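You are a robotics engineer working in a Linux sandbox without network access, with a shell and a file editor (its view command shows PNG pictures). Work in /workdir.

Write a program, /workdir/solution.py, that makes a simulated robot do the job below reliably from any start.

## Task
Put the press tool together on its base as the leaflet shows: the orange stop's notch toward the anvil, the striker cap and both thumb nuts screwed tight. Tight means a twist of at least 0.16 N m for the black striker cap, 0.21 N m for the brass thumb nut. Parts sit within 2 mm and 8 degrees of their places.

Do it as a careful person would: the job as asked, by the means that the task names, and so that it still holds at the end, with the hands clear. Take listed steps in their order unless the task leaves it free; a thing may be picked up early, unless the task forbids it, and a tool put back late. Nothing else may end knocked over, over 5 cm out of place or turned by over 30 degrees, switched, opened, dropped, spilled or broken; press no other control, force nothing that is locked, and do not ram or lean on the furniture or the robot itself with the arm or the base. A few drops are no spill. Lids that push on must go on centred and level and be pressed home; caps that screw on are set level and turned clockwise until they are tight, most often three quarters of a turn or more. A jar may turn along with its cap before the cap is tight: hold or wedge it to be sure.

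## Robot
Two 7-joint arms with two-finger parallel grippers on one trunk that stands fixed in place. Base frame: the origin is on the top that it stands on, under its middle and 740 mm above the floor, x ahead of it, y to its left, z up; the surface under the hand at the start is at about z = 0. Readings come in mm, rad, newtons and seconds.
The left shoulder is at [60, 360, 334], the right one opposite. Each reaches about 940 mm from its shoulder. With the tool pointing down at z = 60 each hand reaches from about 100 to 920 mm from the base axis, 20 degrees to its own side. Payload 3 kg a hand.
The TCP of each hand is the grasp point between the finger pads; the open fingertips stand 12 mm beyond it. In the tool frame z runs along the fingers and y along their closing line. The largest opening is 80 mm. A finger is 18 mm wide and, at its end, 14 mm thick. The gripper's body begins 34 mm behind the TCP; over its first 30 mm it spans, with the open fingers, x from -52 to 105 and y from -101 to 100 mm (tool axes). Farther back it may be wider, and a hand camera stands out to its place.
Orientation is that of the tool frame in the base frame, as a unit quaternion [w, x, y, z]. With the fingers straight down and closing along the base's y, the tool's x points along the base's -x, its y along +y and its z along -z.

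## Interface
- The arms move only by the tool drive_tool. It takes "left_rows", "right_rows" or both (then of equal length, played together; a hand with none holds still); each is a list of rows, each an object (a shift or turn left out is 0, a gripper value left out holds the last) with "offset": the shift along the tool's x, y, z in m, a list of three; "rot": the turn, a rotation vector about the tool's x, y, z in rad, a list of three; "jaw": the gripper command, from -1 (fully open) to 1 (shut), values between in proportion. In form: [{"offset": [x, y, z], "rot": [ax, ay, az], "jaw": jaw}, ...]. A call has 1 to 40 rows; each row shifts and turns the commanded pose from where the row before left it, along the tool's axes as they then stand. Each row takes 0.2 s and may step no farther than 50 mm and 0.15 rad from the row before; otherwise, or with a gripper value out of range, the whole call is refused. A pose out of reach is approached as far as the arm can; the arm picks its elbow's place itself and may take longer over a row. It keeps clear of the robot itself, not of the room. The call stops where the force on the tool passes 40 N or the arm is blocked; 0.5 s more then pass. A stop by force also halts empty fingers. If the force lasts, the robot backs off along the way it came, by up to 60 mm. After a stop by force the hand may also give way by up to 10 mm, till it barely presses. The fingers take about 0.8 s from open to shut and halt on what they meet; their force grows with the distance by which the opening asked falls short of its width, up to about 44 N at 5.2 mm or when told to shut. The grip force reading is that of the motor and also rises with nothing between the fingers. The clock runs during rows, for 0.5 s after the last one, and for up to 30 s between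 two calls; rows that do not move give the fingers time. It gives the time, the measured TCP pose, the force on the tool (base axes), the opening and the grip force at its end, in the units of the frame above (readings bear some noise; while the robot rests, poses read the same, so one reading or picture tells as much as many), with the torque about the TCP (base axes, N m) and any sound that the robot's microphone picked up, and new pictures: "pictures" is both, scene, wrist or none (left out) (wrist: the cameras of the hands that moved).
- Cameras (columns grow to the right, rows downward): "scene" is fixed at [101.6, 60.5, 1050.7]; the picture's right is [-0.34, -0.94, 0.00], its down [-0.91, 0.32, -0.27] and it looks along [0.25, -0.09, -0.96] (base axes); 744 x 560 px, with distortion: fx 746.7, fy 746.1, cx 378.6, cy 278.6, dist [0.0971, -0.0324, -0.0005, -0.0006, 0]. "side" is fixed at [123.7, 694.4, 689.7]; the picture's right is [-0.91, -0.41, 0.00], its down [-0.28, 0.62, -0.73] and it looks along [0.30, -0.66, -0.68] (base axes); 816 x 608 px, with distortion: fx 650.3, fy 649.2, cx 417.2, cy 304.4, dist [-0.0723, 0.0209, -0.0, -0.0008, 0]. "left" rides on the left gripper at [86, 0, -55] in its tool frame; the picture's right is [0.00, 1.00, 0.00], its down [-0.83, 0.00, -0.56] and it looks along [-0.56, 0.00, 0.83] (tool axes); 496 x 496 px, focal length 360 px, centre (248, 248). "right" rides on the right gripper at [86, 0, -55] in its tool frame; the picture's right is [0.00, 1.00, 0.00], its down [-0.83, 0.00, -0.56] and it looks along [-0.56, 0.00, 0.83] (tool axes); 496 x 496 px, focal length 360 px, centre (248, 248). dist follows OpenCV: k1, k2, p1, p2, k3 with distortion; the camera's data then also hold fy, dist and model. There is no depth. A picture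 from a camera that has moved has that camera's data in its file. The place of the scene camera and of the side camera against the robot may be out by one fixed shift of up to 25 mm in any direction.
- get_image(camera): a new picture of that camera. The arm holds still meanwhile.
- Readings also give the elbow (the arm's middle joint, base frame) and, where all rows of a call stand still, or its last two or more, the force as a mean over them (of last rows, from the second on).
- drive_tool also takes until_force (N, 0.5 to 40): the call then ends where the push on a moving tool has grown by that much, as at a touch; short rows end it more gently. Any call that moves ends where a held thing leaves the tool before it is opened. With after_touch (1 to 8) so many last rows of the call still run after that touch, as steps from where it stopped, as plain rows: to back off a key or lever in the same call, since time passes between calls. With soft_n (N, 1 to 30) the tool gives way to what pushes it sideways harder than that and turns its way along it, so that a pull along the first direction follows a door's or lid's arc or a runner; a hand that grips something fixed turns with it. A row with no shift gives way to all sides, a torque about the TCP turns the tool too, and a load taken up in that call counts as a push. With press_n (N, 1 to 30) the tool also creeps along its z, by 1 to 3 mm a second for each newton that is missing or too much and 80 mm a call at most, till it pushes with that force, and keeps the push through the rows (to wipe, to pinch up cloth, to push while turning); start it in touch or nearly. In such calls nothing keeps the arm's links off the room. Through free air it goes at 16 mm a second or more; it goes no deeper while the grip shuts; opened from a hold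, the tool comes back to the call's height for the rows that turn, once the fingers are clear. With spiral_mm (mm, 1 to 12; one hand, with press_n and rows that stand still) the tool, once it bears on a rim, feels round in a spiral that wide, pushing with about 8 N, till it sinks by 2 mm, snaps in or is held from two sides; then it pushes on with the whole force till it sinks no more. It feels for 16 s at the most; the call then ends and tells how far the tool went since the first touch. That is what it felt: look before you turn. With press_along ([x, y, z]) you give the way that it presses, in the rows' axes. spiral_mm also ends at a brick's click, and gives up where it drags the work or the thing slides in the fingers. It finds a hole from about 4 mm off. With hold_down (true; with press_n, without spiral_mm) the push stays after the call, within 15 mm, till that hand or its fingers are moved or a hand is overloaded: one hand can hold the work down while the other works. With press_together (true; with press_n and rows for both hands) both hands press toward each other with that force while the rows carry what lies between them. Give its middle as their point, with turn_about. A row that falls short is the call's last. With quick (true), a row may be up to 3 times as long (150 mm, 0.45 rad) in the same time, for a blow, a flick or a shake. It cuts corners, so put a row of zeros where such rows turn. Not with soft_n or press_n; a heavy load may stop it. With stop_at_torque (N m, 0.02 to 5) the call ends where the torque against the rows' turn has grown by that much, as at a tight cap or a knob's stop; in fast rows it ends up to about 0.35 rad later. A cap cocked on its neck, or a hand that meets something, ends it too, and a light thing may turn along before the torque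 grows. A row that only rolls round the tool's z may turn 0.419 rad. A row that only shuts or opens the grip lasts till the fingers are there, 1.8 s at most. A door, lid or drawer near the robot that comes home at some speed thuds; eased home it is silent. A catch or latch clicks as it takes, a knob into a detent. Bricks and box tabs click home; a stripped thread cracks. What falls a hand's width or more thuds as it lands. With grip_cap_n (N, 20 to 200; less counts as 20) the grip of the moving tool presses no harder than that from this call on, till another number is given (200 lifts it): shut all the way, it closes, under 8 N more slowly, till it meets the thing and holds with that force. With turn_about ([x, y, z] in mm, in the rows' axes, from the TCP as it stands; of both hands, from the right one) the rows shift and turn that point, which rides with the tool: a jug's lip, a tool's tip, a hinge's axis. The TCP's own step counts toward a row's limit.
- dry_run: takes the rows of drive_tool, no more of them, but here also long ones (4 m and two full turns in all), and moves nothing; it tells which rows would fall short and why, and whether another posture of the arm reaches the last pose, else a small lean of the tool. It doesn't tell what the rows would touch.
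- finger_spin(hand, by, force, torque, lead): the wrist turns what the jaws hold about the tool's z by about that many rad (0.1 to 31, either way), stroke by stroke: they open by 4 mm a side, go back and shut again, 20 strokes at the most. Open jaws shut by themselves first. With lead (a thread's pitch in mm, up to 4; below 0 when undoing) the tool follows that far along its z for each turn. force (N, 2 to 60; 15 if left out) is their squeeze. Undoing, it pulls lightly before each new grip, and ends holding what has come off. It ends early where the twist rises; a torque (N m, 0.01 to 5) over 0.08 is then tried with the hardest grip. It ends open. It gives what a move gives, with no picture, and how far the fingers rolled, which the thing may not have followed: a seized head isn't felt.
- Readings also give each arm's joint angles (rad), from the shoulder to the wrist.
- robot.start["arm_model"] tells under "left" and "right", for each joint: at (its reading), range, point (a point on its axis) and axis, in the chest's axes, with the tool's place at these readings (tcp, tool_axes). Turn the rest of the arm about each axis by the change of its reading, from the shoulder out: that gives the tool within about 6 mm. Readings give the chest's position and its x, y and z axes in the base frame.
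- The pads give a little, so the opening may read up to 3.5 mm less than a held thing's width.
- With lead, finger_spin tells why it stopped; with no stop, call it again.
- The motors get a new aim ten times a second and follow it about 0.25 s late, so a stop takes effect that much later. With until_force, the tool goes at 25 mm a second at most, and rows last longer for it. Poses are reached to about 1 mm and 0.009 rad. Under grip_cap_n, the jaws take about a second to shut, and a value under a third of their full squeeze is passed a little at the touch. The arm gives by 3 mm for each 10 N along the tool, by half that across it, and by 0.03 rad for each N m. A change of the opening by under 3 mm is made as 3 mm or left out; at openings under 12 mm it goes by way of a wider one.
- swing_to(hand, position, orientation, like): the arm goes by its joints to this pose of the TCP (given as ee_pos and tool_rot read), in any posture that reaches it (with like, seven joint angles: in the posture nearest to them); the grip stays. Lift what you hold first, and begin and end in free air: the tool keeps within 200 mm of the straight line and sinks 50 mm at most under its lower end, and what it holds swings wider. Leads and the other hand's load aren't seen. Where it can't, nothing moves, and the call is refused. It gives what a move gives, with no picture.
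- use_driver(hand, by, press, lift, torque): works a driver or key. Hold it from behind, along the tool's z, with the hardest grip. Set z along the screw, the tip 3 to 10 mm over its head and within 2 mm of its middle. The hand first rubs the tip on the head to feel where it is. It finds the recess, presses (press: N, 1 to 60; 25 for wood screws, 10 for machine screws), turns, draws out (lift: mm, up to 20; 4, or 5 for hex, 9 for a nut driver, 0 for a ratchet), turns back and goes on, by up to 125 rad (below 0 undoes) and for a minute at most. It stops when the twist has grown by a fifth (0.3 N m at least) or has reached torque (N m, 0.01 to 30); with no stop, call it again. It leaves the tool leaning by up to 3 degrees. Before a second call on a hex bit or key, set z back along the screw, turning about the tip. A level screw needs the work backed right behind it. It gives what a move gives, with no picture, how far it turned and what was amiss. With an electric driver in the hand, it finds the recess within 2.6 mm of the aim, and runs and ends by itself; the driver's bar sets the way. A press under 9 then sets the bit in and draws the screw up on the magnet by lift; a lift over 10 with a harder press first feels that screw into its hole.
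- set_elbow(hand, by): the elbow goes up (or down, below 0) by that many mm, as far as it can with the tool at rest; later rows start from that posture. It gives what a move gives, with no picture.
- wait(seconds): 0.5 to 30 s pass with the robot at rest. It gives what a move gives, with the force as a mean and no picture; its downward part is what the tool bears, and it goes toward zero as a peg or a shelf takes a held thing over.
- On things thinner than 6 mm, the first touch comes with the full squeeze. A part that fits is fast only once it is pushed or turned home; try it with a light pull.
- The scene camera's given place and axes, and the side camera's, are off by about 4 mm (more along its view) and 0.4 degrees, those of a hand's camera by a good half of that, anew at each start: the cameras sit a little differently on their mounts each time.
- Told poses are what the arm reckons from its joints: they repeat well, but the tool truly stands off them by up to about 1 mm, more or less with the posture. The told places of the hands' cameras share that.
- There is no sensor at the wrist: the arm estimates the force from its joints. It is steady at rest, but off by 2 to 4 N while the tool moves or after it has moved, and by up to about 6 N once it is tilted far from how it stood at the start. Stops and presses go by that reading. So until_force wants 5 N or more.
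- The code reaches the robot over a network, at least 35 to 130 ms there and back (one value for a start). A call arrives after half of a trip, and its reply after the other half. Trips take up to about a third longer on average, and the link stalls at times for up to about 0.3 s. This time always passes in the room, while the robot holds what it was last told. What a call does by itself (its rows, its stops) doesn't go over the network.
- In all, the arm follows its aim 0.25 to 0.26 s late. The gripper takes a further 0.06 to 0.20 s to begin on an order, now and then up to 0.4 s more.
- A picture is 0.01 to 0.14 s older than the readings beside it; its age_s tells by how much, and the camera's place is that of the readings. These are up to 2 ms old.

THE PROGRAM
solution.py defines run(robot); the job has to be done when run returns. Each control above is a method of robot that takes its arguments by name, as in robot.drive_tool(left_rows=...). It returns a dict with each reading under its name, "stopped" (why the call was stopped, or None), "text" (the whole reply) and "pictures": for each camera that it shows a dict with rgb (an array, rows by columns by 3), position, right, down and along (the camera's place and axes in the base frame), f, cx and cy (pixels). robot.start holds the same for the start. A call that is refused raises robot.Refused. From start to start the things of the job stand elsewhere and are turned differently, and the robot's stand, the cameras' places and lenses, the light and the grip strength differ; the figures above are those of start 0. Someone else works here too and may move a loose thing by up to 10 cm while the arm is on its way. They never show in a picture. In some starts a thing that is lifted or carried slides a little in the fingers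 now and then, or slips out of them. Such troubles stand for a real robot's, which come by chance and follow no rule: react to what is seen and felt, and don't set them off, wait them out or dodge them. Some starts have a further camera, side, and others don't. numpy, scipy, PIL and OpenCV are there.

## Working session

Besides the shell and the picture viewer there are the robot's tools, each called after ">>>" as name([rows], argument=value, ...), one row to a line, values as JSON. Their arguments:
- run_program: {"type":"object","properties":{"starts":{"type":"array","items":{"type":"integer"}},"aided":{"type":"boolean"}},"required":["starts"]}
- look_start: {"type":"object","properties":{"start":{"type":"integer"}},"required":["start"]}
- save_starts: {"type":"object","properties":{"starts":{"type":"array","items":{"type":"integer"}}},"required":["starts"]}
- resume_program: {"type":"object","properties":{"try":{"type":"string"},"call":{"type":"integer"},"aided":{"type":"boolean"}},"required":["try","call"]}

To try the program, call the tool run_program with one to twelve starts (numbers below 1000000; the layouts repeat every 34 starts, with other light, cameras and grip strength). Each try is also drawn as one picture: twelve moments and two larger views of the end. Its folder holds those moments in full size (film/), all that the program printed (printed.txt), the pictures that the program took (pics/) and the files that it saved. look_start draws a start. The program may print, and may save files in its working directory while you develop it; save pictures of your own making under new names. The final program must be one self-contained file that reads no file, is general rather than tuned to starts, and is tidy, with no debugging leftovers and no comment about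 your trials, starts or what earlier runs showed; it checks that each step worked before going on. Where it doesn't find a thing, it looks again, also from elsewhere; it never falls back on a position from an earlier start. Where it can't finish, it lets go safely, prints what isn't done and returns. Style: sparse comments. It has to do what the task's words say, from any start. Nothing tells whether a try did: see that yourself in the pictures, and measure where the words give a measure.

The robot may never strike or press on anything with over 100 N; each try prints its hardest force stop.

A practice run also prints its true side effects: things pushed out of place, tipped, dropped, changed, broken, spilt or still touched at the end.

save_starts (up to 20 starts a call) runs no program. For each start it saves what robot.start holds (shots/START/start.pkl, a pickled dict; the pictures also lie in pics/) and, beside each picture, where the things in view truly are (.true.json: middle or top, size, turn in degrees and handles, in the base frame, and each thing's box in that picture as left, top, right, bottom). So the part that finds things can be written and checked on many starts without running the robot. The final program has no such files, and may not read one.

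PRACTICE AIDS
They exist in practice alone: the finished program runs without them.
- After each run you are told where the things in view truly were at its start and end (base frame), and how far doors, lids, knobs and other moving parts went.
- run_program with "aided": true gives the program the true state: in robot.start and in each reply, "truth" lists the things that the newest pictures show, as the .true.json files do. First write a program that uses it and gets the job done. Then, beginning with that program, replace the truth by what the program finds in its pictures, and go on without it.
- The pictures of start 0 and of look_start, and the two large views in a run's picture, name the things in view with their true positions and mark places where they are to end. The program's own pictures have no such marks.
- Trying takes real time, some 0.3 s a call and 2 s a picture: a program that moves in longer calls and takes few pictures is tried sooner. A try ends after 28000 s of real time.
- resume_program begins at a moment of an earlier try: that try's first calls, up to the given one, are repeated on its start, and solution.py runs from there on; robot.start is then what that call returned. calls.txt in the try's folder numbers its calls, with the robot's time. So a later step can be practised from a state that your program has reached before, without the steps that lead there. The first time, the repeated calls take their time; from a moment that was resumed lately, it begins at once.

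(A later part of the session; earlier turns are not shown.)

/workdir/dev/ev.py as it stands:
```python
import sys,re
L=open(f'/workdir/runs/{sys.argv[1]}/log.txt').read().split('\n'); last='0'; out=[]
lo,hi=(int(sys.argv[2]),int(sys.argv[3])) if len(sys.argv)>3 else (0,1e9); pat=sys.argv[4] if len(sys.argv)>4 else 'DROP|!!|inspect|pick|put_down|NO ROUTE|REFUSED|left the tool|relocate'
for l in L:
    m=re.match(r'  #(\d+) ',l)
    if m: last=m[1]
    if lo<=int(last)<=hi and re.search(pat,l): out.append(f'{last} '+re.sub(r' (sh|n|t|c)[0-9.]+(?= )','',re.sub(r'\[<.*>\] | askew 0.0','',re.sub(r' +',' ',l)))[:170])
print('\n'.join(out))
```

```bash
cd /workdir && cat src/70_job.py
```

```text
# ---------------------------------------------------------------- the job

THREAD_LEAD = 1.5 / (2 * np.pi)


class Job:
    """Brings the parts to their seats one by one, looking before and after each move."""

    def __init__(self, rig):
        self.rig, self.room = rig, rig.room
        self.seats = leaflet_seats()
        self.setbacks = collections.Counter()
        self.trail, self.mistaken = [], []

    # ---- knowing where things are

    @property
    def base(self):
        return self.room.of("base")[0]

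    def seated(self):
        return [seat.part for seat in self.seats if seat.part]

    def loose(self, *kinds):
        return [t for t in self.room.things if t.kind in kinds and t not in self.seated()]

    def unaccounted(self):
        wanted = collections.Counter(kind for group in STOCK[1:] for kind in group)
        wanted.subtract(t.kind for t in self.room.things + [hand.load for hand in self.rig.hands] if t)
        return +wanted

    def missing(self):
        return set(self.unaccounted()) - {"rack"}

    def view(self, picture, thing):
        """A picture in which all else near the thing only hides it."""
        near = [t for t in self.room.things if t is not thing and t.kind != "clutter" and t.distance(thing.middle) < 220]
        return picture.without(*near)

    def gone(self, pictures):
        """The loose things that the pictures fail to show where they were."""
        things = self.loose("block", *GRIPS)
        shares = [tint_shares(t.kind, t.pose, [self.view(p, t) for p in pictures if p.inside(p.project(t.middle))]) for t in things]
        return [t for t, (tinted, _, views) in zip(things, shares) if views > 0.6 and tinted < 0.2]

    def forget(self, *things):
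        self.room.things = [t for t in self.room.things if t not in things]

    def take_stock(self):
        pictures = survey(self.rig)
        inventory(self.room, pictures, self.unaccounted() + collections.Counter(leaflet=2))
        for leaflet in self.room.of("leaflet"):
            leaflet.doubt = 12.0
            self.room.things.append(leaflet_stand(leaflet))
        self.room.things += clutter(self.room, pictures)
        for plate in self.loose("plate", "stripper"):
            self.inspect(plate)
        for shift in (0, 110, -110):
            if self.missing():
                self.search(sweep(self.rig, shift) if shift else pictures)
        if not self.room.of("base"):
            raise Trouble("the base was not found")
        self.base.doubt = 1.0

    def inspect(self, part):
        """Looks at a part from several sides, as one view hardly tells how it lies; forgets it if it isn't there."""
        turns = (0, 2.1, -2.1) if part.kind in FALLS else (1.57, -1.57)
        pictures = [p for turn in turns for p in self.rig.look_at(part.middle, 290, part.pose.yaw + turn)]
        views = [self.view(p, part) for p in pictures]
        if not views and not part.lie:
            return
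        if part.kind in FALLS:
            others, middle = [t for t in self.room.things if t is not part], part.middle[:2]
            tries = [t for p in pictures[:2] for t in fallen_sightings(part.kind, p, middle - 45, middle + 45, self.room, others)[:6]]
            seen = max((Sighting(part.kind, t.pose, views, 3.0) for t in [part] + tries if views), key=lambda t: t.merit, default=None)
        else:
            seen = plate_sighting(part.kind, part.pose, views, 8.0)
        if seen and seen.score > 0.3:
            part.pose, part.doubt = seen.pose, 2.0
        elif part.kind in FALLS or seen.score < 0.2:
            self.forget(part)
            self.mistaken.append(part)

    def search(self, pictures):
        """Looks for what is missing, also where only clutter was made out, and checks each find from close by."""
        for _ in range(4):
            boxes, mistakes = self.room.of("clutter"), len(self.mistaken)
            self.forget(*boxes, *self.gone(pictures))
            known, views = list(self.room.things), [p.without(*self.mistaken) for p in pictures]
            inventory(self.room, views, self.unaccounted())
            self.room.things += [box for box in boxes if all(box.distance(t.middle) > 0 for t in self.loose(*GRIPS))]
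            known += self.room.of("dowel")
            for kind in sorted(self.missing() & set(FALLS)) if self.trail else ():
                tries = [t for p in views for t in fallen_sightings(kind, p, *shown_area(self.room, [p]), self.room, self.room.things)]
                self.room.things += sorted((t for t in tries if t.score > 0.25), key=lambda t: -t.score)[:1]
            for part in self.loose(*GRIPS):
                if part not in known:
                    self.inspect(part)
            if len(self.mistaken) == mistakes:
                break

    def find_near(self, spot):
        """Looks for what is missing round the spot where it was last."""
        for distance, bearing in ((330, None), (400, 2.1), (400, -2.1)):
            self.search(self.rig.look_at(spot * (1, 1, 0), distance, bearing))
            if not self.missing():
                break

    def find_base(self, picture):
        """Refits the base, and with it all that is seated; False if it isn't where it was."""
        seen = Sighting("base", self.base.pose, [self.view(picture, self.base)], 5.0, on_table(self.base.shape, self.base.pose, 3.0))
        if seen.fit.share > 0.45:
            self.move_base(seen.pose)
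        return seen.fit.share > 0.45

    def move_base(self, pose):
        for part in self.seated():
            part.pose = pose @ self.base.pose.inverse() @ part.pose
        self.base.pose, self.base.doubt = pose, 1.0

    def relocate_base(self):
        mine = [self.base] + self.seated()
        for bearing in (None, 2.1, -2.1):
            pictures = [p.without(*(t for t in self.room.things if t not in mine))
                        for p in self.rig.look_at(self.base.pose.pos, 420, bearing)]
            tries = []
            for guess in candidates("base", pictures, self.base.pose.pos[:2] - 130, self.base.pose.pos[:2] + 130, 3):
                for pose in (guess, guess @ flat_pose(0, 0, 0, np.pi)):
                    stack = [Thing(seat.kind, pose @ seat.pose) for seat in self.seats if seat.part]
                    tries += [Sighting("base", pose, [p.without(*stack)], 12.0) for p in pictures]
            best = max(tries, key=lambda t: t.score, default=None)
            if best and best.score > 0.4:
                return self.move_base(best.pose)
        raise Trouble("the base was not found again")

    def find_part(self, picture, part, closely=False):
        """Refits a loose part; False if it isn't there."""
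        pictures = [self.view(picture, part)]
        if closely:
            free = freedoms(2 * np.eye(3), 0.03 * np.eye(3)) if part.slant > 0.02 else None
            seen = Sighting(part.kind, part.pose, pictures, 2.5, free)
        elif part.kind in ("plate", "stripper"):
            seen = plate_sighting(part.kind, part.pose, pictures, 8.0)
        else:
            seen = Sighting(part.kind, part.pose, pictures, 4.0 if part.kind == "dowel" else 7.0)
        there = seen.score > (0.15 if part.lie else 0.25)
        if there:
            part.pose, part.doubt = seen.pose, 1.0
        return there

    def find_load(self, hand, picture):
        self.check_hold(hand)
        seen = held_sighting(hand.load, picture)
        if seen.fit.share > 0.45:
            hand.load.pose = picture.tool.inverse() @ seen.pose
        return seen.fit.share > 0.45

    def height_over_seat(self, pictures, seat, expected):
        """How far over its seat the part is seen, trying the expected height first; None if it isn't seen."""
        pictures = [self.view(p, seat.part) for p in pictures]
        home = self.base.pose @ seat.pose
        free = freedoms(np.diag([0.7, 0.7, 2.0]), [] if seat.part.shape.round else 0.02 * np.eye(3))
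        tries = [Sighting(seat.kind, home.moved(middle * UP), pictures, spread, free, [UP])
                 for middle, spread in ((expected, 2.0), (seat.depth / 2, seat.depth / 2 + 3))]
        best = tries[1] if tries[1].fit.share > tries[0].fit.share + 0.1 else tries[0]
        return (best.pose.pos - home.pos)[2] if best.fit.share > 0.35 and best.tinted > 0.3 else None

    # ---- picking and setting down

    def holder(self):
        return next((hand for hand in self.rig.hands if hand.load), None)

    def check_hold(self, hand):
        if not hand.holds(hand.load.width):
            raise Trouble(f"the {hand.load.kind} is not in the fingers")

    def best_pick(self, part, grips, onward, first=False):
        """The cheapest leg and grip for a part after which `onward(hand, load)` finds a leg too."""
        best, limit = None, np.inf
        options = [(grip.cost + 2.5 * self.setbacks[hand, grip], hand, grip) for grip in grips for hand in self.rig.hands]
        for cost, hand, grip in sorted(options, key=lambda o: o[0] + np.linalg.norm(o[1].arm.shoulder - part.pose.pos) / 1e4):
            pick = cost + 2.5 < limit and plan_pick(self.rig, hand, part, grip, limit - cost - 1)
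            later = pick and onward(hand, Load(part.kind, grip.tool.inverse(), grip))
            if later and cost + pick.cost + later.cost < limit:
                best, limit = (pick, grip, later), 0 if first else cost + pick.cost + later.cost
        return best

    def direct_pick(self, part, seat):
        return self.best_pick(part, grips_for(part), lambda hand, load: plan_place(self.rig, hand, load, self.base, seat, [part]))

    def rest_leg(self, hand, load, skip=()):
        """A leg to a free spot from which the part can go on to its seat."""
        seat = next(seat for seat in self.seats if seat.kind == load.kind and not seat.part)
        spare = None
        for spot in itertools.islice(free_spots(self.room, load.shape.radius, self.base.pose.pos, skip), 8):
            leg = plan_rest(self.rig, hand, load, spot, skip)
            if leg:
                spare, things = spare or leg, self.room.things
                self.forget(*skip)
                onward = self.direct_pick(Thing(load.kind, leg.part), seat)
                self.room.things = things
                if onward:
                    return leg
        return spare

    def pick(self, part, leg, grip, later):
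        """Takes a part up, unless a look shows that the plan no longer fits."""
        hand, planned = leg.hand, part.pose
        self.setbacks[hand, grip] += 1
        hand.set_jaws(leg.gap)
        self.rig.go(hand, leg.q, [later.q])
        picture = hand.picture()
        there = self.find_part(picture, part)
        shifted = [] if self.setbacks[part.kind, "shifted"] > 1 else self.gone([picture])
        if there and not shifted and np.all(np.less(planned.apart(part.pose), (7, 0.1))):
            poses = [part.pose @ planned.inverse() @ pose for pose in leg.poses]
            hand.must_move(*poses[:-1])
            stopped = hand.move(poses[-1], until_force=12)
            there = self.find_part(hand.picture(), part, closely=True)
            if there and not stopped:
                self.grasp(hand, part, grip, part.pose @ planned.inverse() @ leg.part)
            hand.move(*poses[-2::-1])
            if stopped:
                raise Trouble(f"the fingers did not get round the {part.kind}: {stopped}")
        self.setbacks[hand, grip] -= 1
        if hand.load:
            self.check_hold(hand)
        elif shifted or not there:
            self.setbacks[part.kind, "shifted"] += 1
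            self.forget(part, *shifted)
            self.find_near(part.pose.pos)

    def grasp(self, hand, part, grip, pose):
        hand.settle(pose @ grip.tool)
        held = grip.tool.inverse()
        off = hand.pose.inverse()(pose.pos) - held.pos
        hand.set_jaws(0)
        hand.load = Load(part.kind, held.moved(off * (1, 0, 1)), grip)
        self.forget(part)
        self.trail = [pose.pos]

    def release(self, hand, gap):
        part = Thing(hand.load.kind, hand.pose @ hand.load.pose, 1.0)
        hand.set_jaws(gap)
        hand.load = None
        self.room.things.append(part)
        return part

    def put_down(self, hand):
        leg = self.rest_leg(hand, hand.load)
        if not leg:
            raise Trouble(f"there is no place to put the {hand.load.kind} down")
        self.rig.go(hand, leg.q)
        self.trail.append(leg.part.pos)
        hand.must_move(*leg.poses[:-1])
        self.check_hold(hand)
        hand.move(leg.poses[-1], leg.poses[-1].moved(-(2 + 25 * abs(hand.load.grip.askew)) * UP), until_force=7)
        part = self.release(hand, leg.gap)
        part.pose = leg.part
        hand.move(*leg.poses[-2::-1])
        self.inspect(part)

    def set_aside(self, part):
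        """Moves a part to a free spot; False if no hand can take it."""
        grips = grips_for(part) + (ASKEW_GRIPS if part.kind == "plate" and part.slant > 0.1 else [])
        plan = self.best_pick(part, grips, lambda hand, load: self.rest_leg(hand, load, [part]), first=True)
        if plan:
            self.pick(part, *plan)
            if self.holder():
                self.put_down(self.holder())
        return bool(plan)

    def fetch(self, seat):
        """Takes up a part for the seat, or does what brings that nearer."""
        parts = sorted(self.loose(seat.kind), key=lambda t: np.linalg.norm(t.pose.pos - self.base.pose(seat.pose.pos)))
        if not parts:
            self.find_lost(seat.kind)
            if not self.loose(seat.kind):
                raise Hopeless(f"the {seat.kind} was not found")
            return
        for part in parts:
            ring = part.pose(part.shape.corners * (0.7, 0.7, 1))
            above = np.concatenate([ring + height * UP for height in (4, 12, 20)])
            cover = [t for t in self.loose("plate", "stripper") if t is not part and t.distance(above).min() < -t.doubt]
            if cover and self.set_aside(cover[0]):
                return
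            plan = self.direct_pick(part, seat)
            if plan:
                return self.pick(part, *plan)
        neighbours = [t for t in self.loose(*GRIPS) if t not in parts and t.distance(parts[0].middle) < 110]
        if not any(map(self.set_aside, parts + sorted(neighbours, key=lambda t: t.distance(parts[0].middle)))):
            self.forget(*parts)
            self.find_near(parts[0].pose.pos)
            raise Trouble(f"no hand can take the {seat.kind}")

    def find_lost(self, kind):
        """Looks for a part along the way that it was last carried, then all over the table."""
        self.mistaken = []
        for k, spot in enumerate(self.trail[:1] + self.trail[:3]):
            if kind in self.missing():
                self.search(self.rig.look_at(spot * (1, 1, 0), 400, 2.4 * k if k else None))
        for shift in (0, 110):
            if kind in self.missing():
                self.search(sweep(self.rig, shift))

    # ---- assembling

    def deliver(self, hand, seat):
        """Brings the held part over its seat and lets it in."""
        load, planned = hand.load, self.base.pose
        leg = self.setbacks[load] < 2 and load.kind == seat.kind and not load.grip.askew and plan_place(self.rig, hand, load.as_planned(), self.base, seat)
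        if not leg:
            return self.put_down(hand)
        self.setbacks[load] += 1
        self.trail.append(leg.part.pos)
        drop = (leg.poses[-1] @ load.as_planned().pose).pos[2] - leg.part.pos[2]
        self.setbacks[hand, load.grip] += 1
        self.rig.go(hand, leg.q)
        self.setbacks[hand, load.grip] -= 1
        picture = hand.picture()
        self.find_load(hand, picture)
        if not self.find_base(picture.without(Thing(load.kind, picture.tool @ load.pose))):
            return self.relocate_base()
        tool = self.base.pose @ planned.inverse() @ leg.part @ load.pose.inverse()
        hover, mouth = (tool.moved((seat.depth + height) * UP) for height in (HOVER, 4))
        hand.must_move(hover, mouth)
        aimed = load.pose
        self.find_load(hand, hand.picture())
        if np.any(np.greater(aimed.apart(load.pose), (2.5, 0.06))):
            hand.must_move(hover)
            raise Trouble(f"the {load.kind} slid in the fingers")
        hand.settle(mouth, aimed.pos)
        self.check_hold(hand)
        if not self.insert(hand, tool.moved(drop * UP), to_touch=seat.torque or drop < 0.5):
            hand.move(Pose(hand.aim.pos * (1, 1, 0) + hover.pos[2] * UP, hand.aim.rot))
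            raise Trouble(f"the {seat.kind} did not go in")
        self.check_hold(hand)
        seat.part = self.release(hand, leg.gap)
        seat.part.pose = (self.base.pose @ seat.pose).moved(seat.rest * UP)
        hand.move(hand.aim.moved(8 * UP), hover)
        self.confirm(seat, [hand.picture()])

    def insert(self, hand, goal, to_touch):
        """Lowers the load to a tool pose, feeling round for the hole if it catches on the way."""
        for attempt in range(4):
            left = hand.pose.pos[2] - goal.pos[2]
            hand.shift(-(left + 2.0 * to_touch) * UP, until_force=10)
            self.check_hold(hand)
            if hand.pose.pos[2] - goal.pos[2] < 2.5:
                return True
            before = hand.pose.pos[2]
            hand.drive([{}] * 3, press_n=12, spiral_mm=3, press_along=(-hand.pose.rot[2]).tolist())
            if hand.pose.pos[2] - goal.pos[2] < 2.5:
                return True
            if before - hand.pose.pos[2] < 1.5:
                break
        return False

    def measure(self, seat, pictures, expected, tolerance):
        """How far a part is over its expected height, looking again from elsewhere if it seems off or isn't seen."""
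        misses = []
        for turn in (0, -1.2, 1.9):
            if turn or not pictures:
                pictures = self.rig.look_at(seat.part.middle, 250, self.base.pose.yaw + (turn or -1.9))
            if pictures:
                self.find_base(pictures[0])
                height = self.height_over_seat(pictures, seat, expected)
                misses += [] if height is None else [height - expected]
            if misses and abs(misses[-1]) < tolerance:
                break
        return min(misses, key=abs, default=None)

    def confirm(self, seat, pictures):
        """Checks that a part is on its seat; if not, it counts as loose or as lost."""
        miss = self.measure(seat, pictures, seat.rest, 4.0)
        if miss is None or abs(miss) > 4.0:
            part, seat.part = seat.part, None
            print(f"the {seat.kind} is not on its seat; trying again")
            if miss is None:
                self.forget(part)
                self.find_lost(seat.kind)
            else:
                part.pose = part.pose.moved(miss * UP)

    def tighten(self, seat):
        """Turns a cap or nut clockwise, stroke by stroke, until it bears more than the twist asked for."""
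        leg, stroke_angle = plan_turn(self.rig, seat.part)
        hand, planned, width = leg.hand, self.base.pose, GRIPS[seat.kind][0].width
        hand.set_jaws(leg.gap)
        self.rig.go(hand, leg.q)
        if not self.find_base(hand.picture()):
            return self.relocate_base()
        hover, tool, _ = (self.base.pose @ planned.inverse() @ pose for pose in leg.poses)
        hand.must_move(hover, tool.moved(18 * UP))
        hand.must_move(tool, until_force=12)
        hand.settle(tool)
        rise, tight = (seat.part.pose.pos - self.base.pose(seat.pose.pos))[2], False
        for _ in range(int(60 / stroke_angle)):
            hand.set_jaws(0)
            if not hand.holds(width):
                break
            start = hand.aim
            met = hand.turn(stroke_angle, min(rise, THREAD_LEAD * stroke_angle), stop_at_torque=0.3)
            feed = min(rise, THREAD_LEAD * hand.aim.apart(start)[1])
            rise -= feed
            hand.set_jaws(leg.gap)
            hand.turn_back(start.moved(-feed * UP))
            if met or not feed:
                tight = self.twist_borne(hand, seat.torque + 0.25, min(stroke_angle, 0.85), leg.gap) > seat.torque + 0.08
                if tight:
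                    break
                hand.turn_back(start.moved(-feed * UP))
        hand.set_jaws(leg.gap)
        hand.shift((hover.pos - tool.pos)[2] * UP)
        miss = self.measure(seat, [hand.picture()], 0.0, 2.0)
        seat.part.pose = (self.base.pose @ seat.pose).moved(max(miss or 0, 0) * UP)
        seat.tight = tight and (miss or 0) < 2.0
        if not seat.tight:
            if miss is None:
                self.confirm(seat, [])
            raise Trouble(f"the {seat.kind} did not come tight")

    def twist_borne(self, hand, torque, angle, gap):
        """Grips a screwed part, turns it on by small steps up to a torque, and tells what it bore.

        The torque reading wanders with the wrist's angle, so the measure is its drop as the fingers open.
        """
        hand.turn(0.05, 0)
        idle = hand.read("torque")[2]
        hand.set_jaws(0)
        for _ in range(int(angle / 0.05) - 1):
            hand.turn(0.05, 0)
            if hand.read("torque")[2] - idle > torque:
                loaded = hand.read("torque")[2]
                hand.set_jaws(gap)
                return loaded - hand.read("torque")[2]
        hand.set_jaws(gap)
        return 0.0

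    def recover(self, seat):
        """Gets the hands out of a step that went wrong, and looks for what slipped from them."""
        self.rig.call("wait", seconds=1.0)
        for hand in self.rig.hands:
            load, spot = hand.load, hand.pose.pos
            for _ in range(2):
                if spot[2] > 150 or not hand.move(Pose(spot + 45 * UP, hand.aim.rot), until_force=20):
                    break
            if load and not hand.holds(load.width) and hand.gap > 5:
                load.width = hand.gap + 1.5
                self.setbacks[load] = 2
            elif load and not hand.holds(load.width):
                hand.load = None
                hand.set_jaws(OPEN)
                self.trail.insert(0, spot)
                home = (self.base.pose @ seat.pose).moved(seat.rest * UP)
                if load.kind == seat.kind and np.linalg.norm((Pose(spot, hand.pose.rot)(load.pose.pos) - home.pos)[:2]) < 15:
                    seat.part = Thing(load.kind, home)
                    self.room.things.append(seat.part)
                    self.confirm(seat, [])
                else:
                    self.find_lost(load.kind)

    def fill(self, seat):
        """Works at a seat until its part is in place."""
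        troubled = False
        for _ in range(24):
            try:
                if troubled:
                    troubled = False
                    self.recover(seat)
                if seat.done:
                    return
                if seat.part:
                    self.tighten(seat)
                elif self.holder():
                    self.deliver(self.holder(), seat)
                else:
                    self.fetch(seat)
            except (Trouble, ValueError) as trouble:
                print(f"{trouble}; trying again")
                troubled = True
        if not seat.done:
            raise Hopeless(f"the {seat.kind} could not be put in its place")

    def finish(self):
        """Leaves both hands empty and clear of the work."""
        for hand in self.rig.hands:
            with contextlib.suppress(Trouble, ValueError):
                if hand.load:
                    self.put_down(hand)
            if hand.load:
                hand.shift(-hand.pose.pos[2] * UP, until_force=7)
                self.release(hand, OPEN)
                hand.shift(60 * UP)
            with contextlib.suppress(Trouble, ValueError):
                if hand.pose.pos[2] < 400:
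                    any(self.rig.swing(hand, q) for q in PARKED)


def run(robot):
    job = Job(Rig(robot))
    try:
        job.take_stock()
        for seat in job.seats:
            job.fill(seat)
    except (Trouble, Hopeless, ValueError) as reason:
        print(f"Giving up: {reason}")
    job.finish()
    undone = [seat.kind for seat in job.seats if not seat.done]
    print("Not done: " + ", ".join(undone) if undone else "The press tool is together.")
```

```bash
cd /workdir && cat dev/log.py dev/ev.py | head -120; grep -n -i "stop" runs/025_start70/log.txt | grep -v "stop'" | grep -i "force" | head -8 | cut -c1-260
```

```text
# ---- development logging
import pickle as _pk, time as _tm, os as _os, sys as _sys, traceback as _tb
_LOG = open('log.txt', 'w', buffering=1)
np.set_printoptions(precision=1, suppress=True, linewidth=200)
def log(*a): print(*a, file=_LOG)
_KIND={'press tool base':'base','brass anvil':'anvil','steel dowel':'dowel','orange back stop':'stop','black stop collar':'collar','blue die spring':'spring','silver stripper plate':'stripper','red top plate':'plate','steel punch':'punch','black striker cap':'cap','brass thumb nut':'nut','wooden pin block':'block','wooden plate rest':'rack','press tool leaflet':'leaflet'}
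class Spy:
    truth = None
    def __init__(s, robot):
        s._r = robot; s.start = robot.start; s.Refused = robot.Refused; s.n = 0; s.last = robot.start; s.job = None
        _os.makedirs('rec', exist_ok=True)
    def __getattr__(s, name):
        f = getattr(s._r, name)
        def g(**kw):
            s.n += 1
            try: r = f(**kw)
            except s.Refused as e:
                log(f'  #{s.n} REFUSED', name, e, np.array(kw.get('position', 0)), np.round(kw.get('like', 0), 2).tolist()); raise
            if name == 'get_image':
                Spy.truth = r.get('truth')
                c = kw['camera']
                p = dict(r['pictures'][c]); p['rgb'] = cv2.imencode('.png', p['rgb'])[1]
                state = s.job and {'things': [(t.kind, t.pose.pos, t.pose.rot) for t in s.job.room.things], 'loads': {h.name: (h.load.kind, h.load.pose.pos, h.load.pose.rot) for h in s.job.rig.hands if h.load}}
                _pk.dump((c, p, dict({k: v for k, v in s.last.items() if k not in ('pictures', 'text', 'truth', 'arm_model')}, state=state), r.get('truth')), open(f'rec/{s.n:04d}_{c}.pkl', 'wb'))
                log(f'  #{s.n} pic {c}')
            else:
                s.last = r
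                h = kw.get('hand') or ('left' if 'left_rows' in kw else 'right')
                o = {k: (round(v, 2) if isinstance(v, float) else v) for k, v in kw.items() if k not in ('hand', 'left_rows', 'right_rows', 'position', 'orientation', 'like', 'press_along')}
                extra = (r['stopped'] or '').split('): ')[-1][:60]
                heard = [l for l in r.get('text', '').split('\n') if 'sound' in l or 'micro' in l or 'hear' in l]
                log(f"  #{s.n} t{r['time']} {name[:5]} {h[0]}", np.array(r[h + '_ee_pos']), 'F', np.array(r[h + '_ft_force']), 'Tz', r[h + '_torque'][2], 'gap', r[h + '_finger_gap'], r[h + '_grip_force'], o or '', extra or '', heard or '')
            return r
        return g
def _vs_truth(kind, middle):
    T = [t for t in Spy.truth or [] if _KIND.get(t['name']) == kind]
    if not T: return ''
    t = min(T, key=lambda t: np.linalg.norm(middle - t['centre']))
    return f"err {middle - t['centre']} true tilt {t.get('tilt')}"
def _show(x):
    if isinstance(x, Sighting): return f'<{x.kind} {x.middle} tilt {np.degrees(x.pose.tilt):.0f} s{x.score:.2f} sh{x.fit.share:.2f} n{x.fit.count} t{x.tinted:.2f} c{x.crowded:.2f} {_vs_truth(x.kind, x.middle)}>'
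    if isinstance(x, Thing): return f'<{x.kind} {x.pose.pos}' + (f' lie {x.lie}' if x.kind in LIES and x.lie else '') + '>'
    if isinstance(x, Seat): return f'seat:{x.kind}'
    if isinstance(x, Hand): return x.name
    if isinstance(x, Leg): return f'leg({x.hand.name} {x.cost:.1f} gap {x.gap})'
    if isinstance(x, Grip): return f'grip({x.width} {x.cost:.1f} askew {x.askew} lie {x.lie})'
    if isinstance(x, (list, tuple)): return '[' + ' '.join(filter(None, map(_show, x))) + ']'
    if isinstance(x, (Picture, Pose)): return ''
    return f'{x:.2f}' if isinstance(x, float) else str(x)
_DEPTH = [0]
_SEEN = []
def _wrap(cls, name, before=True, seen=False):
    f = getattr(cls, name)
    def g(self, *a, **k):
        if before: log('>', name, *map(_show, a))
        t = _tm.process_time(); del _SEEN[:]
        r = f(self, *a, **k)
        if not before: log('<', name, '->', _show(r), *(map(_show, sorted(_SEEN, key=lambda s: -s.score)[:2]) if seen else ()), '%.1fs' % (_tm.process_time() - t))
        return r
    setattr(cls, name, g)
for _n in ('recover', 'pick', 'put_down', 'set_aside', 'deliver', 'tighten', 'find_near', 'find_lost', 'relocate_base', 'finish', 'search'): _wrap(Job, _n)
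for _n in ('find_base', 'find_part', 'find_load', 'height_over_seat'): _wrap(Job, _n, False, True)
_insp = Job.inspect
def _insp2(self, part):
    t = _tm.process_time(); del _SEEN[:]; _insp(self, part); s = [x for x in _SEEN if x.pose is part.pose]
    log('< inspect', _show(part), _show(s[-1:]), 'kept' if part in self.room.things else 'DROPPED', '%.1fs' % (_tm.process_time() - t))
Job.inspect = _insp2
_hs = held_sighting
def held_sighting(load, picture):
    r = _hs(load, picture); T = [t for t in Spy.truth or [] if _KIND.get(t['name']) == load.kind]
    if T:
        t = min(T, key=lambda t: np.linalg.norm(picture.tool.pos - t['centre'])); c = picture.tool.inverse()(t['centre'])
        log('< HELD', load.kind, 'true-grasp', c - load.grip.tool.inverse()(load.shape.height / 2 * UP), 'tilt', t.get('tilt'), 'seen-true', picture.tool.inverse()(r.middle) - c, 'tilt %.0f sh %.2f' % (np.degrees(r.pose.tilt), r.fit.share))
    del _SEEN[:]
    return r
for _n in ('direct_pick', 'insert', 'twist_borne', 'measure'): _wrap(Job, _n, False)
_si = Sighting.__init__
def _si2(self, *a, **k): _si(self, *a, **k); _SEEN.append(self)
Sighting.__init__ = _si2
_inv = inventory
def inventory(room, pictures, wanted):
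    old = list(room.things); w = dict(wanted); t = _tm.process_time(); _inv(room, pictures, wanted); del _SEEN[:]
    log('< inventory', w if len(w) < 8 else '', 'missing', dict(+wanted), room.right_wall, room.back_wall, '%.1fs' % (_tm.process_time() - t))
    for t in room.things:
        if t not in old: log('    ', _show(t))
_clutter = clutter
def clutter(room, pictures):
    r = _clutter(room, pictures); log('< clutter', [(t.pose.pos[:2].round().tolist(), t.shape.solids[0].half[:2].round().tolist()) for t in r]); return r
_gone = Job.gone
def _gone2(self, pictures):
    r = _gone(self, pictures)
    if r: log('< GONE', _show(r))
    return r
Job.gone = _gone2
_ji = Job.__init__
def _ji2(self, rig): _ji(self, rig); rig.robot.job = self
Job.__init__ = _ji2
_print = print
def print(*a, **k):
    if not k: _print('!!', *a, file=_LOG)
    if isinstance(_sys.exception(), ValueError): _print('!! VALUEERROR', _tb.format_exc(), file=_LOG)
    if k or 'trying' not in str(a[0]): _print(*a, **k)
_run = run
def run(robot):
    try: _run(Spy(robot))
    except Exception:
        log('!! CRASH', _tb.format_exc()); raise
    log('cpu', _tm.process_time())
_route = Planner.route
def _route2(self, start, goal, balls, rng):
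    t = _tm.process_time(); r = _route(self, start, goal, balls, rng)
    if r is None:
        q = np.array([start, goal]); pl, ro = self.arm.frames(q)
        log('< NO ROUTE', start.round(2).tolist(), goal.round(2).tolist(), pl[:, 6].round().tolist(), 'arm', self.arm_gap(q), 'hand', self.hand_gap(pl[:, 6], ro[:, 6], balls), '%.1fs' % (_tm.process_time() - t))
    return r
Planner.route = _route2
import sys,re
L=open(f'/workdir/runs/{sys.argv[1]}/log.txt').read().split('\n'); last='0'; out=[]
428:!! the left arm was stopped on its way: stopped (left hand): the force on the tool passed its limit at 49 N (the readings are from after the stop); the commanded pose is now the measured one; trying again
437:!! the left arm was stopped on its way: stopped (left hand): the force on the tool passed its limit at 40 N (the readings are from after the stop); the commanded pose is now the measured one; trying again
446:!! the left arm was stopped on its way: stopped (left hand): the force on the tool passed its limit at 45 N (the readings are from after the stop); the commanded pose is now the measured one; trying again
455:!! the left arm was stopped on its way: stopped (left hand): the force on the tool passed its limit at 46 N (the readings are from after the stop); the commanded pose is now the measured one; trying again
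464:!! the left arm was stopped on its way: stopped (left hand): the force on the tool passed its limit at 53 N (the readings are from after the stop); the commanded pose is now the measured one; trying again
473:!! the left arm was stopped on its way: stopped (left hand): the force on the tool passed its limit at 52 N (the readings are from after the stop); the commanded pose is now the measured one; trying again
482:!! the left arm was stopped on its way: stopped (left hand): the force on the tool passed its limit at 47 N (the readings are from after the stop); the commanded pose is now the measured one; trying again
491:!! the left arm was stopped on its way: stopped (left hand): the force on the tool passed its limit at 42 N (the readings are from after the stop); the commanded pose is now the measured one; trying again
```

```bash
cd /workdir && cat src/30_picture.py
```

```text
# ---------------------------------------------------------------- pictures and edge fitting

def sample(image, pixels, outside=0):
    """Image values at pixel positions of any batch shape."""
    flat = pixels.reshape(-1, 2).astype(np.float32)
    count = len(flat)
    flat = np.resize(flat, (count // 1024 + 1, 1024, 2))
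    values = cv2.remap(image, flat, None, cv2.INTER_LINEAR, borderValue=(outside,) * 4)
    return values.reshape((-1,) + image.shape[2:])[:count].reshape(pixels.shape[:-1] + image.shape[2:])


def told_place(data):
    return Pose(data["position"], Rotation.from_matrix(np.c_[data["right"], data["down"], data["along"]]).as_matrix())


class Picture:
    """A camera picture with its colours taken relative to the green table top."""

    def __init__(self, data, place, table=None):
        self.place = place
        self.focal, self.centre = data["f"], vec(data["cx"], data["cy"]) - 0.5
        rgb = np.asarray(data["rgb"], np.float32)
        self.size = vec(*rgb.shape[1::-1])
        self.blockers = []
        coarse = np.dstack(np.meshgrid(*[np.arange(1.5, n, 4) for n in self.size]))
        self.floor = self.onto(coarse, 0.0)
        self.open = self.rays(coarse)[..., 2] < -0.15
        smooth = cv2.GaussianBlur(rgb, (0, 0), 1.0)
        self.table = self.table_colour(smooth, table)
        log = np.log((smooth + 8) / (self.table + 8))
        self.colours = cv2.merge([log[..., 0] - log[..., 1], log[..., 2] - log[..., 1], log[..., 1]])
        r, g, b = cv2.split(cv2.GaussianBlur(rgb, (0, 0), 0.8) / self.table)
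        channels = cv2.merge([(r + g + b) / 3, 1.5 * (r - g), 1.5 * (b - g)])
        dx, dy = (cv2.Scharr(channels, -1, *order) / 32 for order in ((1, 0), (0, 1)))
        self.tensor = cv2.merge([(dx * dx).sum(2), (dx * dy).sum(2), (dy * dy).sum(2)])

    def table_colour(self, smooth, known):
        colours = smooth[2::4, 2::4][self.open & (self.floor[..., 0] > -60) & (self.floor[..., 0] < 700)]
        chroma = np.log((colours[:, [0, 2]] + 8) / (colours[:, 1:2] + 8))
        if known is None:
            green = (chroma.mean(1) < -0.08) & (np.abs(chroma[:, 0] - chroma[:, 1]) < 0.25)
        else:
            green = np.linalg.norm(chroma - np.log((known[[0, 2]] + 8) / (known[1] + 8)), axis=1) < 0.06
        green &= colours[:, 1] > 50
        self.sees_table = green.sum() > 300
        if not self.sees_table:
            return vec(135, 148, 127).astype(np.float32) if known is None else known
        level = np.median(colours[green, 1])
        red, blue = (level + 8) * np.exp(np.median(chroma[green], 0)) - 8
        return vec(red, level, blue).astype(np.float32)

    def project(self, points):
        local = (points - self.place.pos) @ self.place.rot
        depth = local[..., 2:]
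        plane = np.where(depth > 0.3 * np.linalg.norm(local, axis=-1, keepdims=True),
                         local[..., :2] / np.maximum(depth, 1e-3), 9.0)
        return plane * self.focal + self.centre

    def rays(self, pixels):
        plane = (np.asarray(pixels, float) - self.centre) / self.focal
        return np.concatenate([plane, np.ones_like(plane[..., :1])], -1) @ self.place.rot.T

    def onto(self, pixels, z):
        """Where the pixels' rays meet a level plane."""
        rays = self.rays(pixels)
        return self.place.pos + rays * (z - self.place.pos[2]) / np.minimum(rays[..., 2:], -1e-3)

    def inside(self, pixels, margin=3):
        return ((pixels > margin) & (pixels < self.size - 1 - margin)).all(-1)

    def without(self, *things):
        """The same picture, leaving out of account whatever these things hide."""
        view = copy.copy(self)
        for thing in things:
            hidden = thing.hides(self.floor.reshape(-1, 3), self.place.pos).reshape(self.open.shape)
            if hidden.any():
                view.blockers, view.open = view.blockers + [thing], view.open & ~hidden
        return view

    def shows(self, points):
        """Which points lie in the frame and behind nothing."""
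        shown = self.inside(self.project(points))
        for thing in self.blockers if shown.any() else ():
            shown &= ~thing.hides(points, self.place.pos)
        return shown

    def mm_per_pixel(self, point):
        return max((point - self.place.pos) @ self.place.rot[:, 2], 1.0) / self.focal

    def edge_strength(self, pixels, normals):
        """Colour change across the given edge normals, less the change along them."""
        xx, xy, yy = np.moveaxis(sample(self.tensor, pixels), -1, 0)
        nx, ny = normals[..., 0], normals[..., 1]
        across = np.maximum(xx * nx * nx + 2 * xy * nx * ny + yy * ny * ny, 0)
        return np.sqrt(across) - np.sqrt(np.maximum(xx + yy - across, 0))

    def edges_of(self, shape, pose):
        """The visible edge points of a shape, their pixels and their normals in the picture."""
        points, tangents = shape.edges(pose.inverse()(self.place.pos))
        points, tangents = pose(points), tangents @ pose.rot.T
        shown = self.shows(points)
        points, tangents = points[shown], tangents[shown]
        pixels = self.project(points)
        along = unit(self.project(points + 0.1 * tangents) - pixels)
        return points, pixels, np.c_[along[:, 1], -along[:, 0]]

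    def find_edges(self, pixels, normals, reach):
        """Offsets in pixels to the nearest strong edges along the normals, and a weight for each."""
        steps = np.arange(-reach, reach + 0.01, 0.5)
        profile = self.edge_strength(pixels[:, None] + steps[:, None] * normals[:, None], normals[:, None])
        left, peak, right = profile[:, :-2], profile[:, 1:-1], profile[:, 2:]
        merit = np.where((peak >= left) & (peak > right), np.sqrt(np.clip(peak, 0, 0.25)), 0)
        merit = merit * np.exp(-0.5 * (steps[1:-1] / (0.6 * reach)) ** 2)
        best = np.arange(len(pixels)), merit.argmax(1)
        left, peak, right = left[best], peak[best], right[best]
        offset = steps[1:-1][best[1]] + 0.25 * (left - right) / np.minimum(left - 2 * peak + right, -1e-6)
        weight = np.clip((peak - 0.008) / 0.03, 0, 1) * (merit[best] > 0)
        return np.where(weight > 0, offset, 0), weight


def freedoms(shifts=(), turns=()):
    """Directions in which a fit may move a thing, each scaled by how far it is likely to go."""
    return np.array([np.r_[s, 0, 0, 0] for s in shifts] + [np.r_[0, 0, 0, t] for t in turns], float).T


def shows_yaw(shape, pose):
    return not shape.round or abs(pose.rot[2, 2]) < 0.7


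def on_table(shape, pose, spread=20.0):
    return freedoms(spread * np.eye(3)[:2], [UP * spread / max(shape.radius, shape.height / 2)] * int(shows_yaw(shape, pose)))


class Fit:
    """Moves a shape until its edges lie on edges of the pictures.

    `share` is the part of the visible edge points that found an edge, `count` their number
    and `error` the likely error along each freedom, as a part of its scale.
    """

    def __init__(self, shape, pose, pictures, free, reaches, pivot=None, anchor=None):
        pivot = shape.height / 2 * UP if pivot is None else pivot
        anchor = anchor or pose
        centre = anchor(pivot)
        state = np.linalg.pinv(free) @ np.r_[pose(pivot) - centre, to_rotvec(pose.rot @ anchor.rot.T)]
        for reach in np.repeat(reaches, 2):
            rows, offsets, weights = [], [], []
            for picture in pictures:
                points, pixels, normals = picture.edges_of(shape, pose)
                offset, weight = picture.find_edges(pixels, normals, reach)
                slope = np.stack([((picture.project(points + 0.1 * e) - pixels) * normals).sum(1) * 10 for e in np.eye(3)], 1)
                rows.append(np.c_[slope, np.cross(points - pose(pivot), slope)] @ free)
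                offsets.append(offset)
                weights.append(weight)
            rows, offsets, weights = map(np.concatenate, (rows, offsets, weights))
            step = np.zeros(len(state))
            for scale in reach * vec(0.5, 0.35, 0.25, 0.25):
                trust = weights / (1 + ((offsets - rows @ step) / scale) ** 2) ** 2 / (2 * scale) ** 2
                normal = rows.T @ (rows * trust[:, None]) + np.eye(len(state))
                step = np.linalg.solve(normal, rows.T @ (trust * offsets) - state)
            state += step
            change = free @ state
            rot = from_rotvec(change[3:]) @ anchor.rot
            pose = Pose(centre + change[:3] - rot @ pivot, rot)
        self.pose, self.count = pose, len(offsets)
        self.share = (np.minimum(2 * weights, 1) * (np.abs(offsets - rows @ step) < 1.1)).sum() / max(self.count, 1)
        self.error = np.sqrt(np.diag(np.linalg.inv(normal)))


def slide(shape, pose, pictures, shifts):
    """The pose after that shift, of those given, which lays the shape's edges best on the pictures' edges."""
    total = -1e-3 * np.linalg.norm(shifts, axis=1)
    for picture in pictures:
        points, _, normals = picture.edges_of(shape, pose)
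        every = len(points) // 90 + 1
        points, normals = points[::every], normals[::every]
        strength = picture.edge_strength(picture.project(points + shifts[:, None]), normals)
        total += np.tanh(strength / 0.04).sum(1)
    return pose.moved(shifts[total.argmax()])


def grid(radius, step, axes=np.eye(3)[:2]):
    line = np.arange(-int(radius / step), int(radius / step) + 1) * step
    cells = np.stack(np.meshgrid(*[line] * len(axes)), -1).reshape(-1, len(axes))
    return cells[np.linalg.norm(cells, axis=1) <= radius] @ np.asarray(axes)
```

```bash
cd /workdir && sed -n 385,440p runs/025_start70/log.txt | cut -c1-220; grep -n "inventory" -A22 runs/025_start70/log.txt | head -40 | cut -c1-150
```

```text
  #238 t409.3 swing r [ 412.4 -285.2  166.9] F [-0.2 -3.1 -0.8] Tz 0.12 gap 24.9 40.0   
  #239 t412.6 swing r [ 344.3 -387.4  173.9] F [ 1.2 -0.6 -1.1] Tz 0.2 gap 24.9 40.3   
  #240 pic right
< HELD spring true-grasp [-0.4 -0.4 -0.1] tilt 0 seen-true [ 0.2  0.4 -0.1] tilt 0 sh 0.59
< find_load -> True 0.0s
< find_base -> True <base [ 351.5 -446.6   60.8] tilt 0 s0.49 sh0.84 n183 t0.63 c0.08 err [-0.5 -0.6 -0.2] true tilt 0> 0.1s
  #241 t413.8 drive r [ 345.7 -386.7  160.3] F [-0.8 -0.4 -1.7] Tz 0.13 gap 24.9 40.0   
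  #242 pic right
< HELD spring true-grasp [0.4 0.2 0.1] tilt 0 seen-true [-0.5 -0.2 -0.3] tilt 0 sh 0.58
< find_load -> True 0.0s
  #243 t414.7 drive r [ 345.3 -386.6  159.4] F [ 0.4  0.3 -0.6] Tz 0.09 gap 24.9 40.0   
  #244 t417.9 drive r [ 344.8 -386.8   93.8] F [ 0.2 -1.8 -0.6] Tz 0.02 gap 24.9 39.6 {'until_force': 10}  
< insert -> True 0.0s
  #245 t419.4 drive r [ 344.8 -386.8   93.9] F [ 0.2 -1.6 -0.3] Tz 0.02 gap 33.9 0.0   
  #246 t420.7 drive r [ 345.1 -387.1  174.3] F [-0.7 -3.2 -0.5] Tz 0.03 gap 33.9 0.0   
  #247 pic right
< find_base -> True <base [ 351.3 -446.8   60.8] tilt 0 s0.45 sh0.83 n174 t0.59 c0.09 err [-0.7 -0.8 -0.2] true tilt 0> 0.2s
< height_over_seat -> -1.10 <spring [ 344.9 -387.6   73.1] tilt 0 s0.55 sh0.95 n30 t0.97 c0.20 err [-0.1 -0.6 -0.9] true tilt 0> <spring [ 344.9 -387.6   72.9] tilt 0 s0.50 sh0.96 n27 t0.97 c0.20 err [-0.1 -0.6 -1.1] tru
< measure -> -1.10 0.3s
< direct_pick -> [leg(left 0.5 gap 48) grip(26 2.3 askew 0.0 lie 0) leg(left 3.8 gap 34)] 2.1s
> pick <spring [388.7 580.   16. ] tilt 0 s0.73 sh0.73 n90 t0.87 c0.01 err [ 43.7 967.  -58. ] true tilt 0> leg(left 0.5 gap 48) grip(26 2.3 askew 0.0 lie 0) leg(left 3.8 gap 34)
  #248 t424.4 drive l [529.  359.1 625.6] F [-1.7  1.3  1.5] Tz -0.19 gap 48.1 0.0   
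  #249 t429.3 swing r [ 528.5 -359.8  625.9] F [ 0.6  0.8 -1.2] Tz 0.07 gap 33.9 0.1   
  #250 t431.5 swing l [409.5 601.2  82.1] F [-2.8 -1.8  2.1] Tz 0.23 gap 48.1 0.1   
  #251 pic left
< find_part -> True <spring [392.4 585.4  16. ] tilt 0 s0.26 sh0.26 n68 t0.80 c0.00 err [ 47.4 972.4 -58. ] true tilt 0> 0.0s
  #252 t433.7 drive l [395.1 588.1  59.2] F [ 1.5 -1.4  1.2] Tz 0.04 gap 48.1 0.0   
  #253 t435.2 drive l [395.6 588.6  35.2] F [-1.2 -0.9  0. ] Tz 0.1 gap 48.1 0.0 {'until_force': 12}  
  #254 pic left
< find_part -> True <spring [390.3 584.9  16. ] tilt 0 s0.26 sh0.26 n68 t0.82 c0.00 err [ 45.3 971.9 -58. ] true tilt 0> 0.0s
  #255 t436.2 drive l [394.  587.6  34.6] F [-1.2 -1.2  0.2] Tz 0.09 gap 48.1 0.0   
  #256 t436.9 drive l [392.8 587.8  34.7] F [-1.6 -1.2  0.2] Tz 0.09 gap 48.1 0.1   
  #257 t438.1 drive l [393.1 587.5  34.6] F [-2.5 -1.5 -0.1] Tz 0.06 gap 26.4 39.8   
  #258 t439.0 drive l [393.1 587.5  34.6] F [-1.5 -1.3 -4.7] Tz 0.06 gap 26.4 39.8  the force on the tool passed its limit at 42 N (the readings 
> deliver left seat:spring
< NO ROUTE [0.64, 0.62, 0.0, 2.05, -0.11, 1.31, -0.06] [-1.24, 1.22, 0.01, 0.88, 0.1, 0.2, 3.02] [[394.0, 588.0, 35.0], [356.0, -503.0, 175.0]] arm [40.   4.9] hand [ 9.9 19.6] 1.1s
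!! the left arm finds no clear way; trying again
> recover seat:spring
  #259 t441.7 wait r [ 528.7 -359.7  625.7] F [ 1.6  0.2 -1.3] Tz 0.17 gap 33.9 0.1 {'seconds': 1.0}  
  #260 t442.8 drive l [393.1 587.5  34.6] F [-2.5 -1.9  0.1] Tz 0.16 gap 26.4 40.2 {'until_force': 20} the force on the tool changed by as much as was asked; the c 
  #261 t443.9 drive l [393.1 587.5  34.6] F [-2.1 -1.9  0.1] Tz 0.06 gap 26.4 39.6 {'until_force': 20} the force on the tool changed by as much as was asked; the c 
> deliver left seat:spring
  #262 t445.7 swing l [393.  587.4  34.7] F [ 0.3 -0.3 -4.6] Tz 0.09 gap 26.4 40.0  the force on the tool passed its limit at 49 N (the readings 
!! the left arm was stopped on its way: stopped (left hand): the force on the tool passed its limit at 49 N (the readings are from after the stop); the commanded pose is now the measured one; trying again
> recover seat:spring
  #263 t447.3 wait r [ 528.7 -359.7  625.7] F [ 2.4 -0.7 -0.3] Tz 0.26 gap 33.9 0.1 {'seconds': 1.0}  
  #264 t448.4 drive l [393.  587.4  34.7] F [-1.  -1.3 -0.5] Tz 0.03 gap 26.4 40.2 {'until_force': 20} the force on the tool changed by as much as was asked; the c 
  #265 t449.4 drive l [393.  587.4  34.7] F [-1.2 -1.2 -0.5] Tz 0.06 gap 26.4 39.5 {'until_force': 20} the force on the tool changed by as much as was asked; the c 
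> deliver left seat:spring
> put_down left
< direct_pick -> [leg(right 1.9 gap 48) grip(26 1.5 askew 0.0 lie 0) leg(right 0.7 gap 34)] 1.5s
  #266 t452.1 swing l [392.9 587.3  34.8] F [ 1.   1.1 -4.2] Tz 0.06 gap 26.4 39.9  the force on the tool passed its limit at 40 N (the readings 
!! the left arm was stopped on its way: stopped (left hand): the force on the tool passed its limit at 40 N (the readings are from after the stop); the commanded pose is now the measured one; trying again
> recover seat:spring
  #267 t453.6 wait r [ 528.7 -359.7  625.7] F [ 2.5 -0.8 -0.7] Tz 0.31 gap 33.9 0.0 {'seconds': 1.0}  
  #268 t454.7 drive l [392.9 587.3  34.8] F [-0.9  0.1 -0.5] Tz 0.09 gap 26.4 39.5 {'until_force': 20} the force on the tool changed by as much as was asked; the c 
28:< inventory  missing {} -1040.3 740.0 23.9s
29-     <leaflet [ 515.6 -372.8    0. ] tilt 62 s0.91 sh0.91 n176 t0.97 c0.50 >
30-     <leaflet [499.9 368.6   0. ] tilt 62 s0.80 sh0.80 n127 t0.97 c0.50 >
31-     <base [ 350.9 -448.6   60.8] tilt 0 s0.62 sh0.62 n1255 t0.93 c0.08 err [-1.1 -2.6 -0.2] true tilt 0>
32-     <plate [ 412.1 -270.5   15.6] tilt 4 s0.57 sh0.63 n458 t0.91 c0.16 err [ 2.1 -1.5 -2.4] true tilt 6>
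33-     <stripper [ 237.5 -142.8   18. ] tilt 0 s0.68 sh0.68 n473 t0.92 c0.16 err [ 0.5 -2.8  0. ] true tilt 0>
34-     <block [ 314.2 -743.5   10. ] tilt 0 s0.52 sh0.52 n546 t0.95 c0.06 >
35-     <rack [ 292.5 -143.1    7. ] tilt 0 s0.67 sh0.67 n594 t0.83 c0.07 >
36-     <stop [ 460.9 -292.2    6. ] tilt 0 s0.84 sh0.84 n119 t0.71 c0.15 err [-0.1  1.8  0. ] true tilt 0>
37-     <nut [ 132.  -459.6    8. ] tilt 0 s1.00 sh1.00 n148 t0.95 c0.00 err [-1.  -3.6  0. ] true tilt 0>
38-     <nut [ 219.5 -449.6    8. ] tilt 0 s0.96 sh0.96 n148 t0.94 c0.00 err [-0.5 -3.6  0. ] true tilt 0>
39-     <anvil [ 383.8 -631.4   11. ] tilt 0 s0.56 sh0.56 n246 t0.93 c0.01 err [0.8 0.6 0. ] true tilt 0>
40-     <collar [ 209.7 -377.4   13. ] tilt 0 s0.84 sh0.84 n185 t0.89 c0.00 err [-0.3 -2.4  0. ] true tilt 0>
41-     <collar [ 468.  -586.7   13. ] tilt 0 s0.78 sh0.78 n235 t0.83 c0.00 err [-1.   2.3  0. ] true tilt 0>
42-     <cap [ 485.5 -722.5   16. ] tilt 0 s0.70 sh0.70 n314 t0.87 c0.00 err [-0.5  1.5  0. ] true tilt 0>
43-     <spring [ 465.1 -400.3   16. ] tilt 0 s0.89 sh0.89 n174 t0.98 c0.00 err [0.1 1.7 0. ] true tilt 0>
44-     <spring [388.7 580.   16. ] tilt 0 s0.73 sh0.73 n90 t0.87 c0.01 err [-76.3 982.    0. ] true tilt 0>
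45-     <punch [ 103.3 -745.2   33.5] tilt 0 s0.69 sh0.69 n270 t0.77 c0.00 >
46-     <dowel [ 318.1 -735.6   23. ] tilt 0 s0.42 sh0.50 n119 t0.71 c0.40 err [-0.9  0.4  0. ] true tilt 0>
47-     <dowel [ 335.4 -700.9   23. ] tilt 0 s0.33 sh0.50 n118 t0.61 c0.39 err [ 0.4 -1.9  0. ] true tilt 0>
48-< clutter [([306.0, 377.0], [136.0, 30.0]), ([322.0, 97.0], [96.0, 70.0]), ([134.0, -627.0], [12.0, 14.0])]
49-  #28 t85.4 swing l [ 412.  -194.   200.5] F [-1.7  0.6  0. ] Tz 0.0 gap 80.0 0.1   
50-  #29 pic left
--
319:< inventory {'plate': 1, 'stripper': 1} missing {'plate': 1} -1040.3 740.0 1.8s
320-     <stripper [ 238.4 -141.4   18. ] tilt 0 s0.79 sh0.79 n195 t0.86 c0.17 err [ 1.4 -1.4  0. ] true tilt 0>
321-  #198 t336.0 swing r [ 367.2 -141.3  171.7] F [ 1.1 -1.  -1.8] Tz 0.06 gap 57.7 0.1   
322-  #199 pic right
323-  #200 t340.6 swing r [ 528.8 -359.8  625.8] F [ 1.5  0.5 -0.7] Tz 0.09 gap 57.7 0.0   
324-  #201 t344.0 swing l [ 161.4 -141.5  202.4] F [-0.4  0.6  1.1] Tz -0.03 gap 34.2 0.0   
325-  #202 pic left
326-< inspect <stripper [ 236.1 -140.8   18. ] tilt 0 s0.79 sh0.79 n195 t0.86 c0.17 err [-0.9 -0.8  0. ] true tilt 0> [<stripper [ 236.1 -140.8   18. 
327-  #203 t351.1 swing l [626.2  76.8 224.6] F [0.  1.9 0.6] Tz -0.08 gap 34.2 0.1   
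328-  #204 t353.1 swing l [ 306.5 -259.3  275.4] F [1.1 1.5 0.8] Tz -0.04 gap 34.2 0.0   
329-  #205 pic left
330-> search []
331:< inventory {'plate': 1} missing {'plate': 1} -1040.3 740.0 0.8s
332-  #206 t357.5 swing l [306.7 -18.8 275.6] F [-0.6 -0.1 -0.8] Tz 0.04 gap 34.2 0.1   
333-  #207 pic left
334-> search []
```

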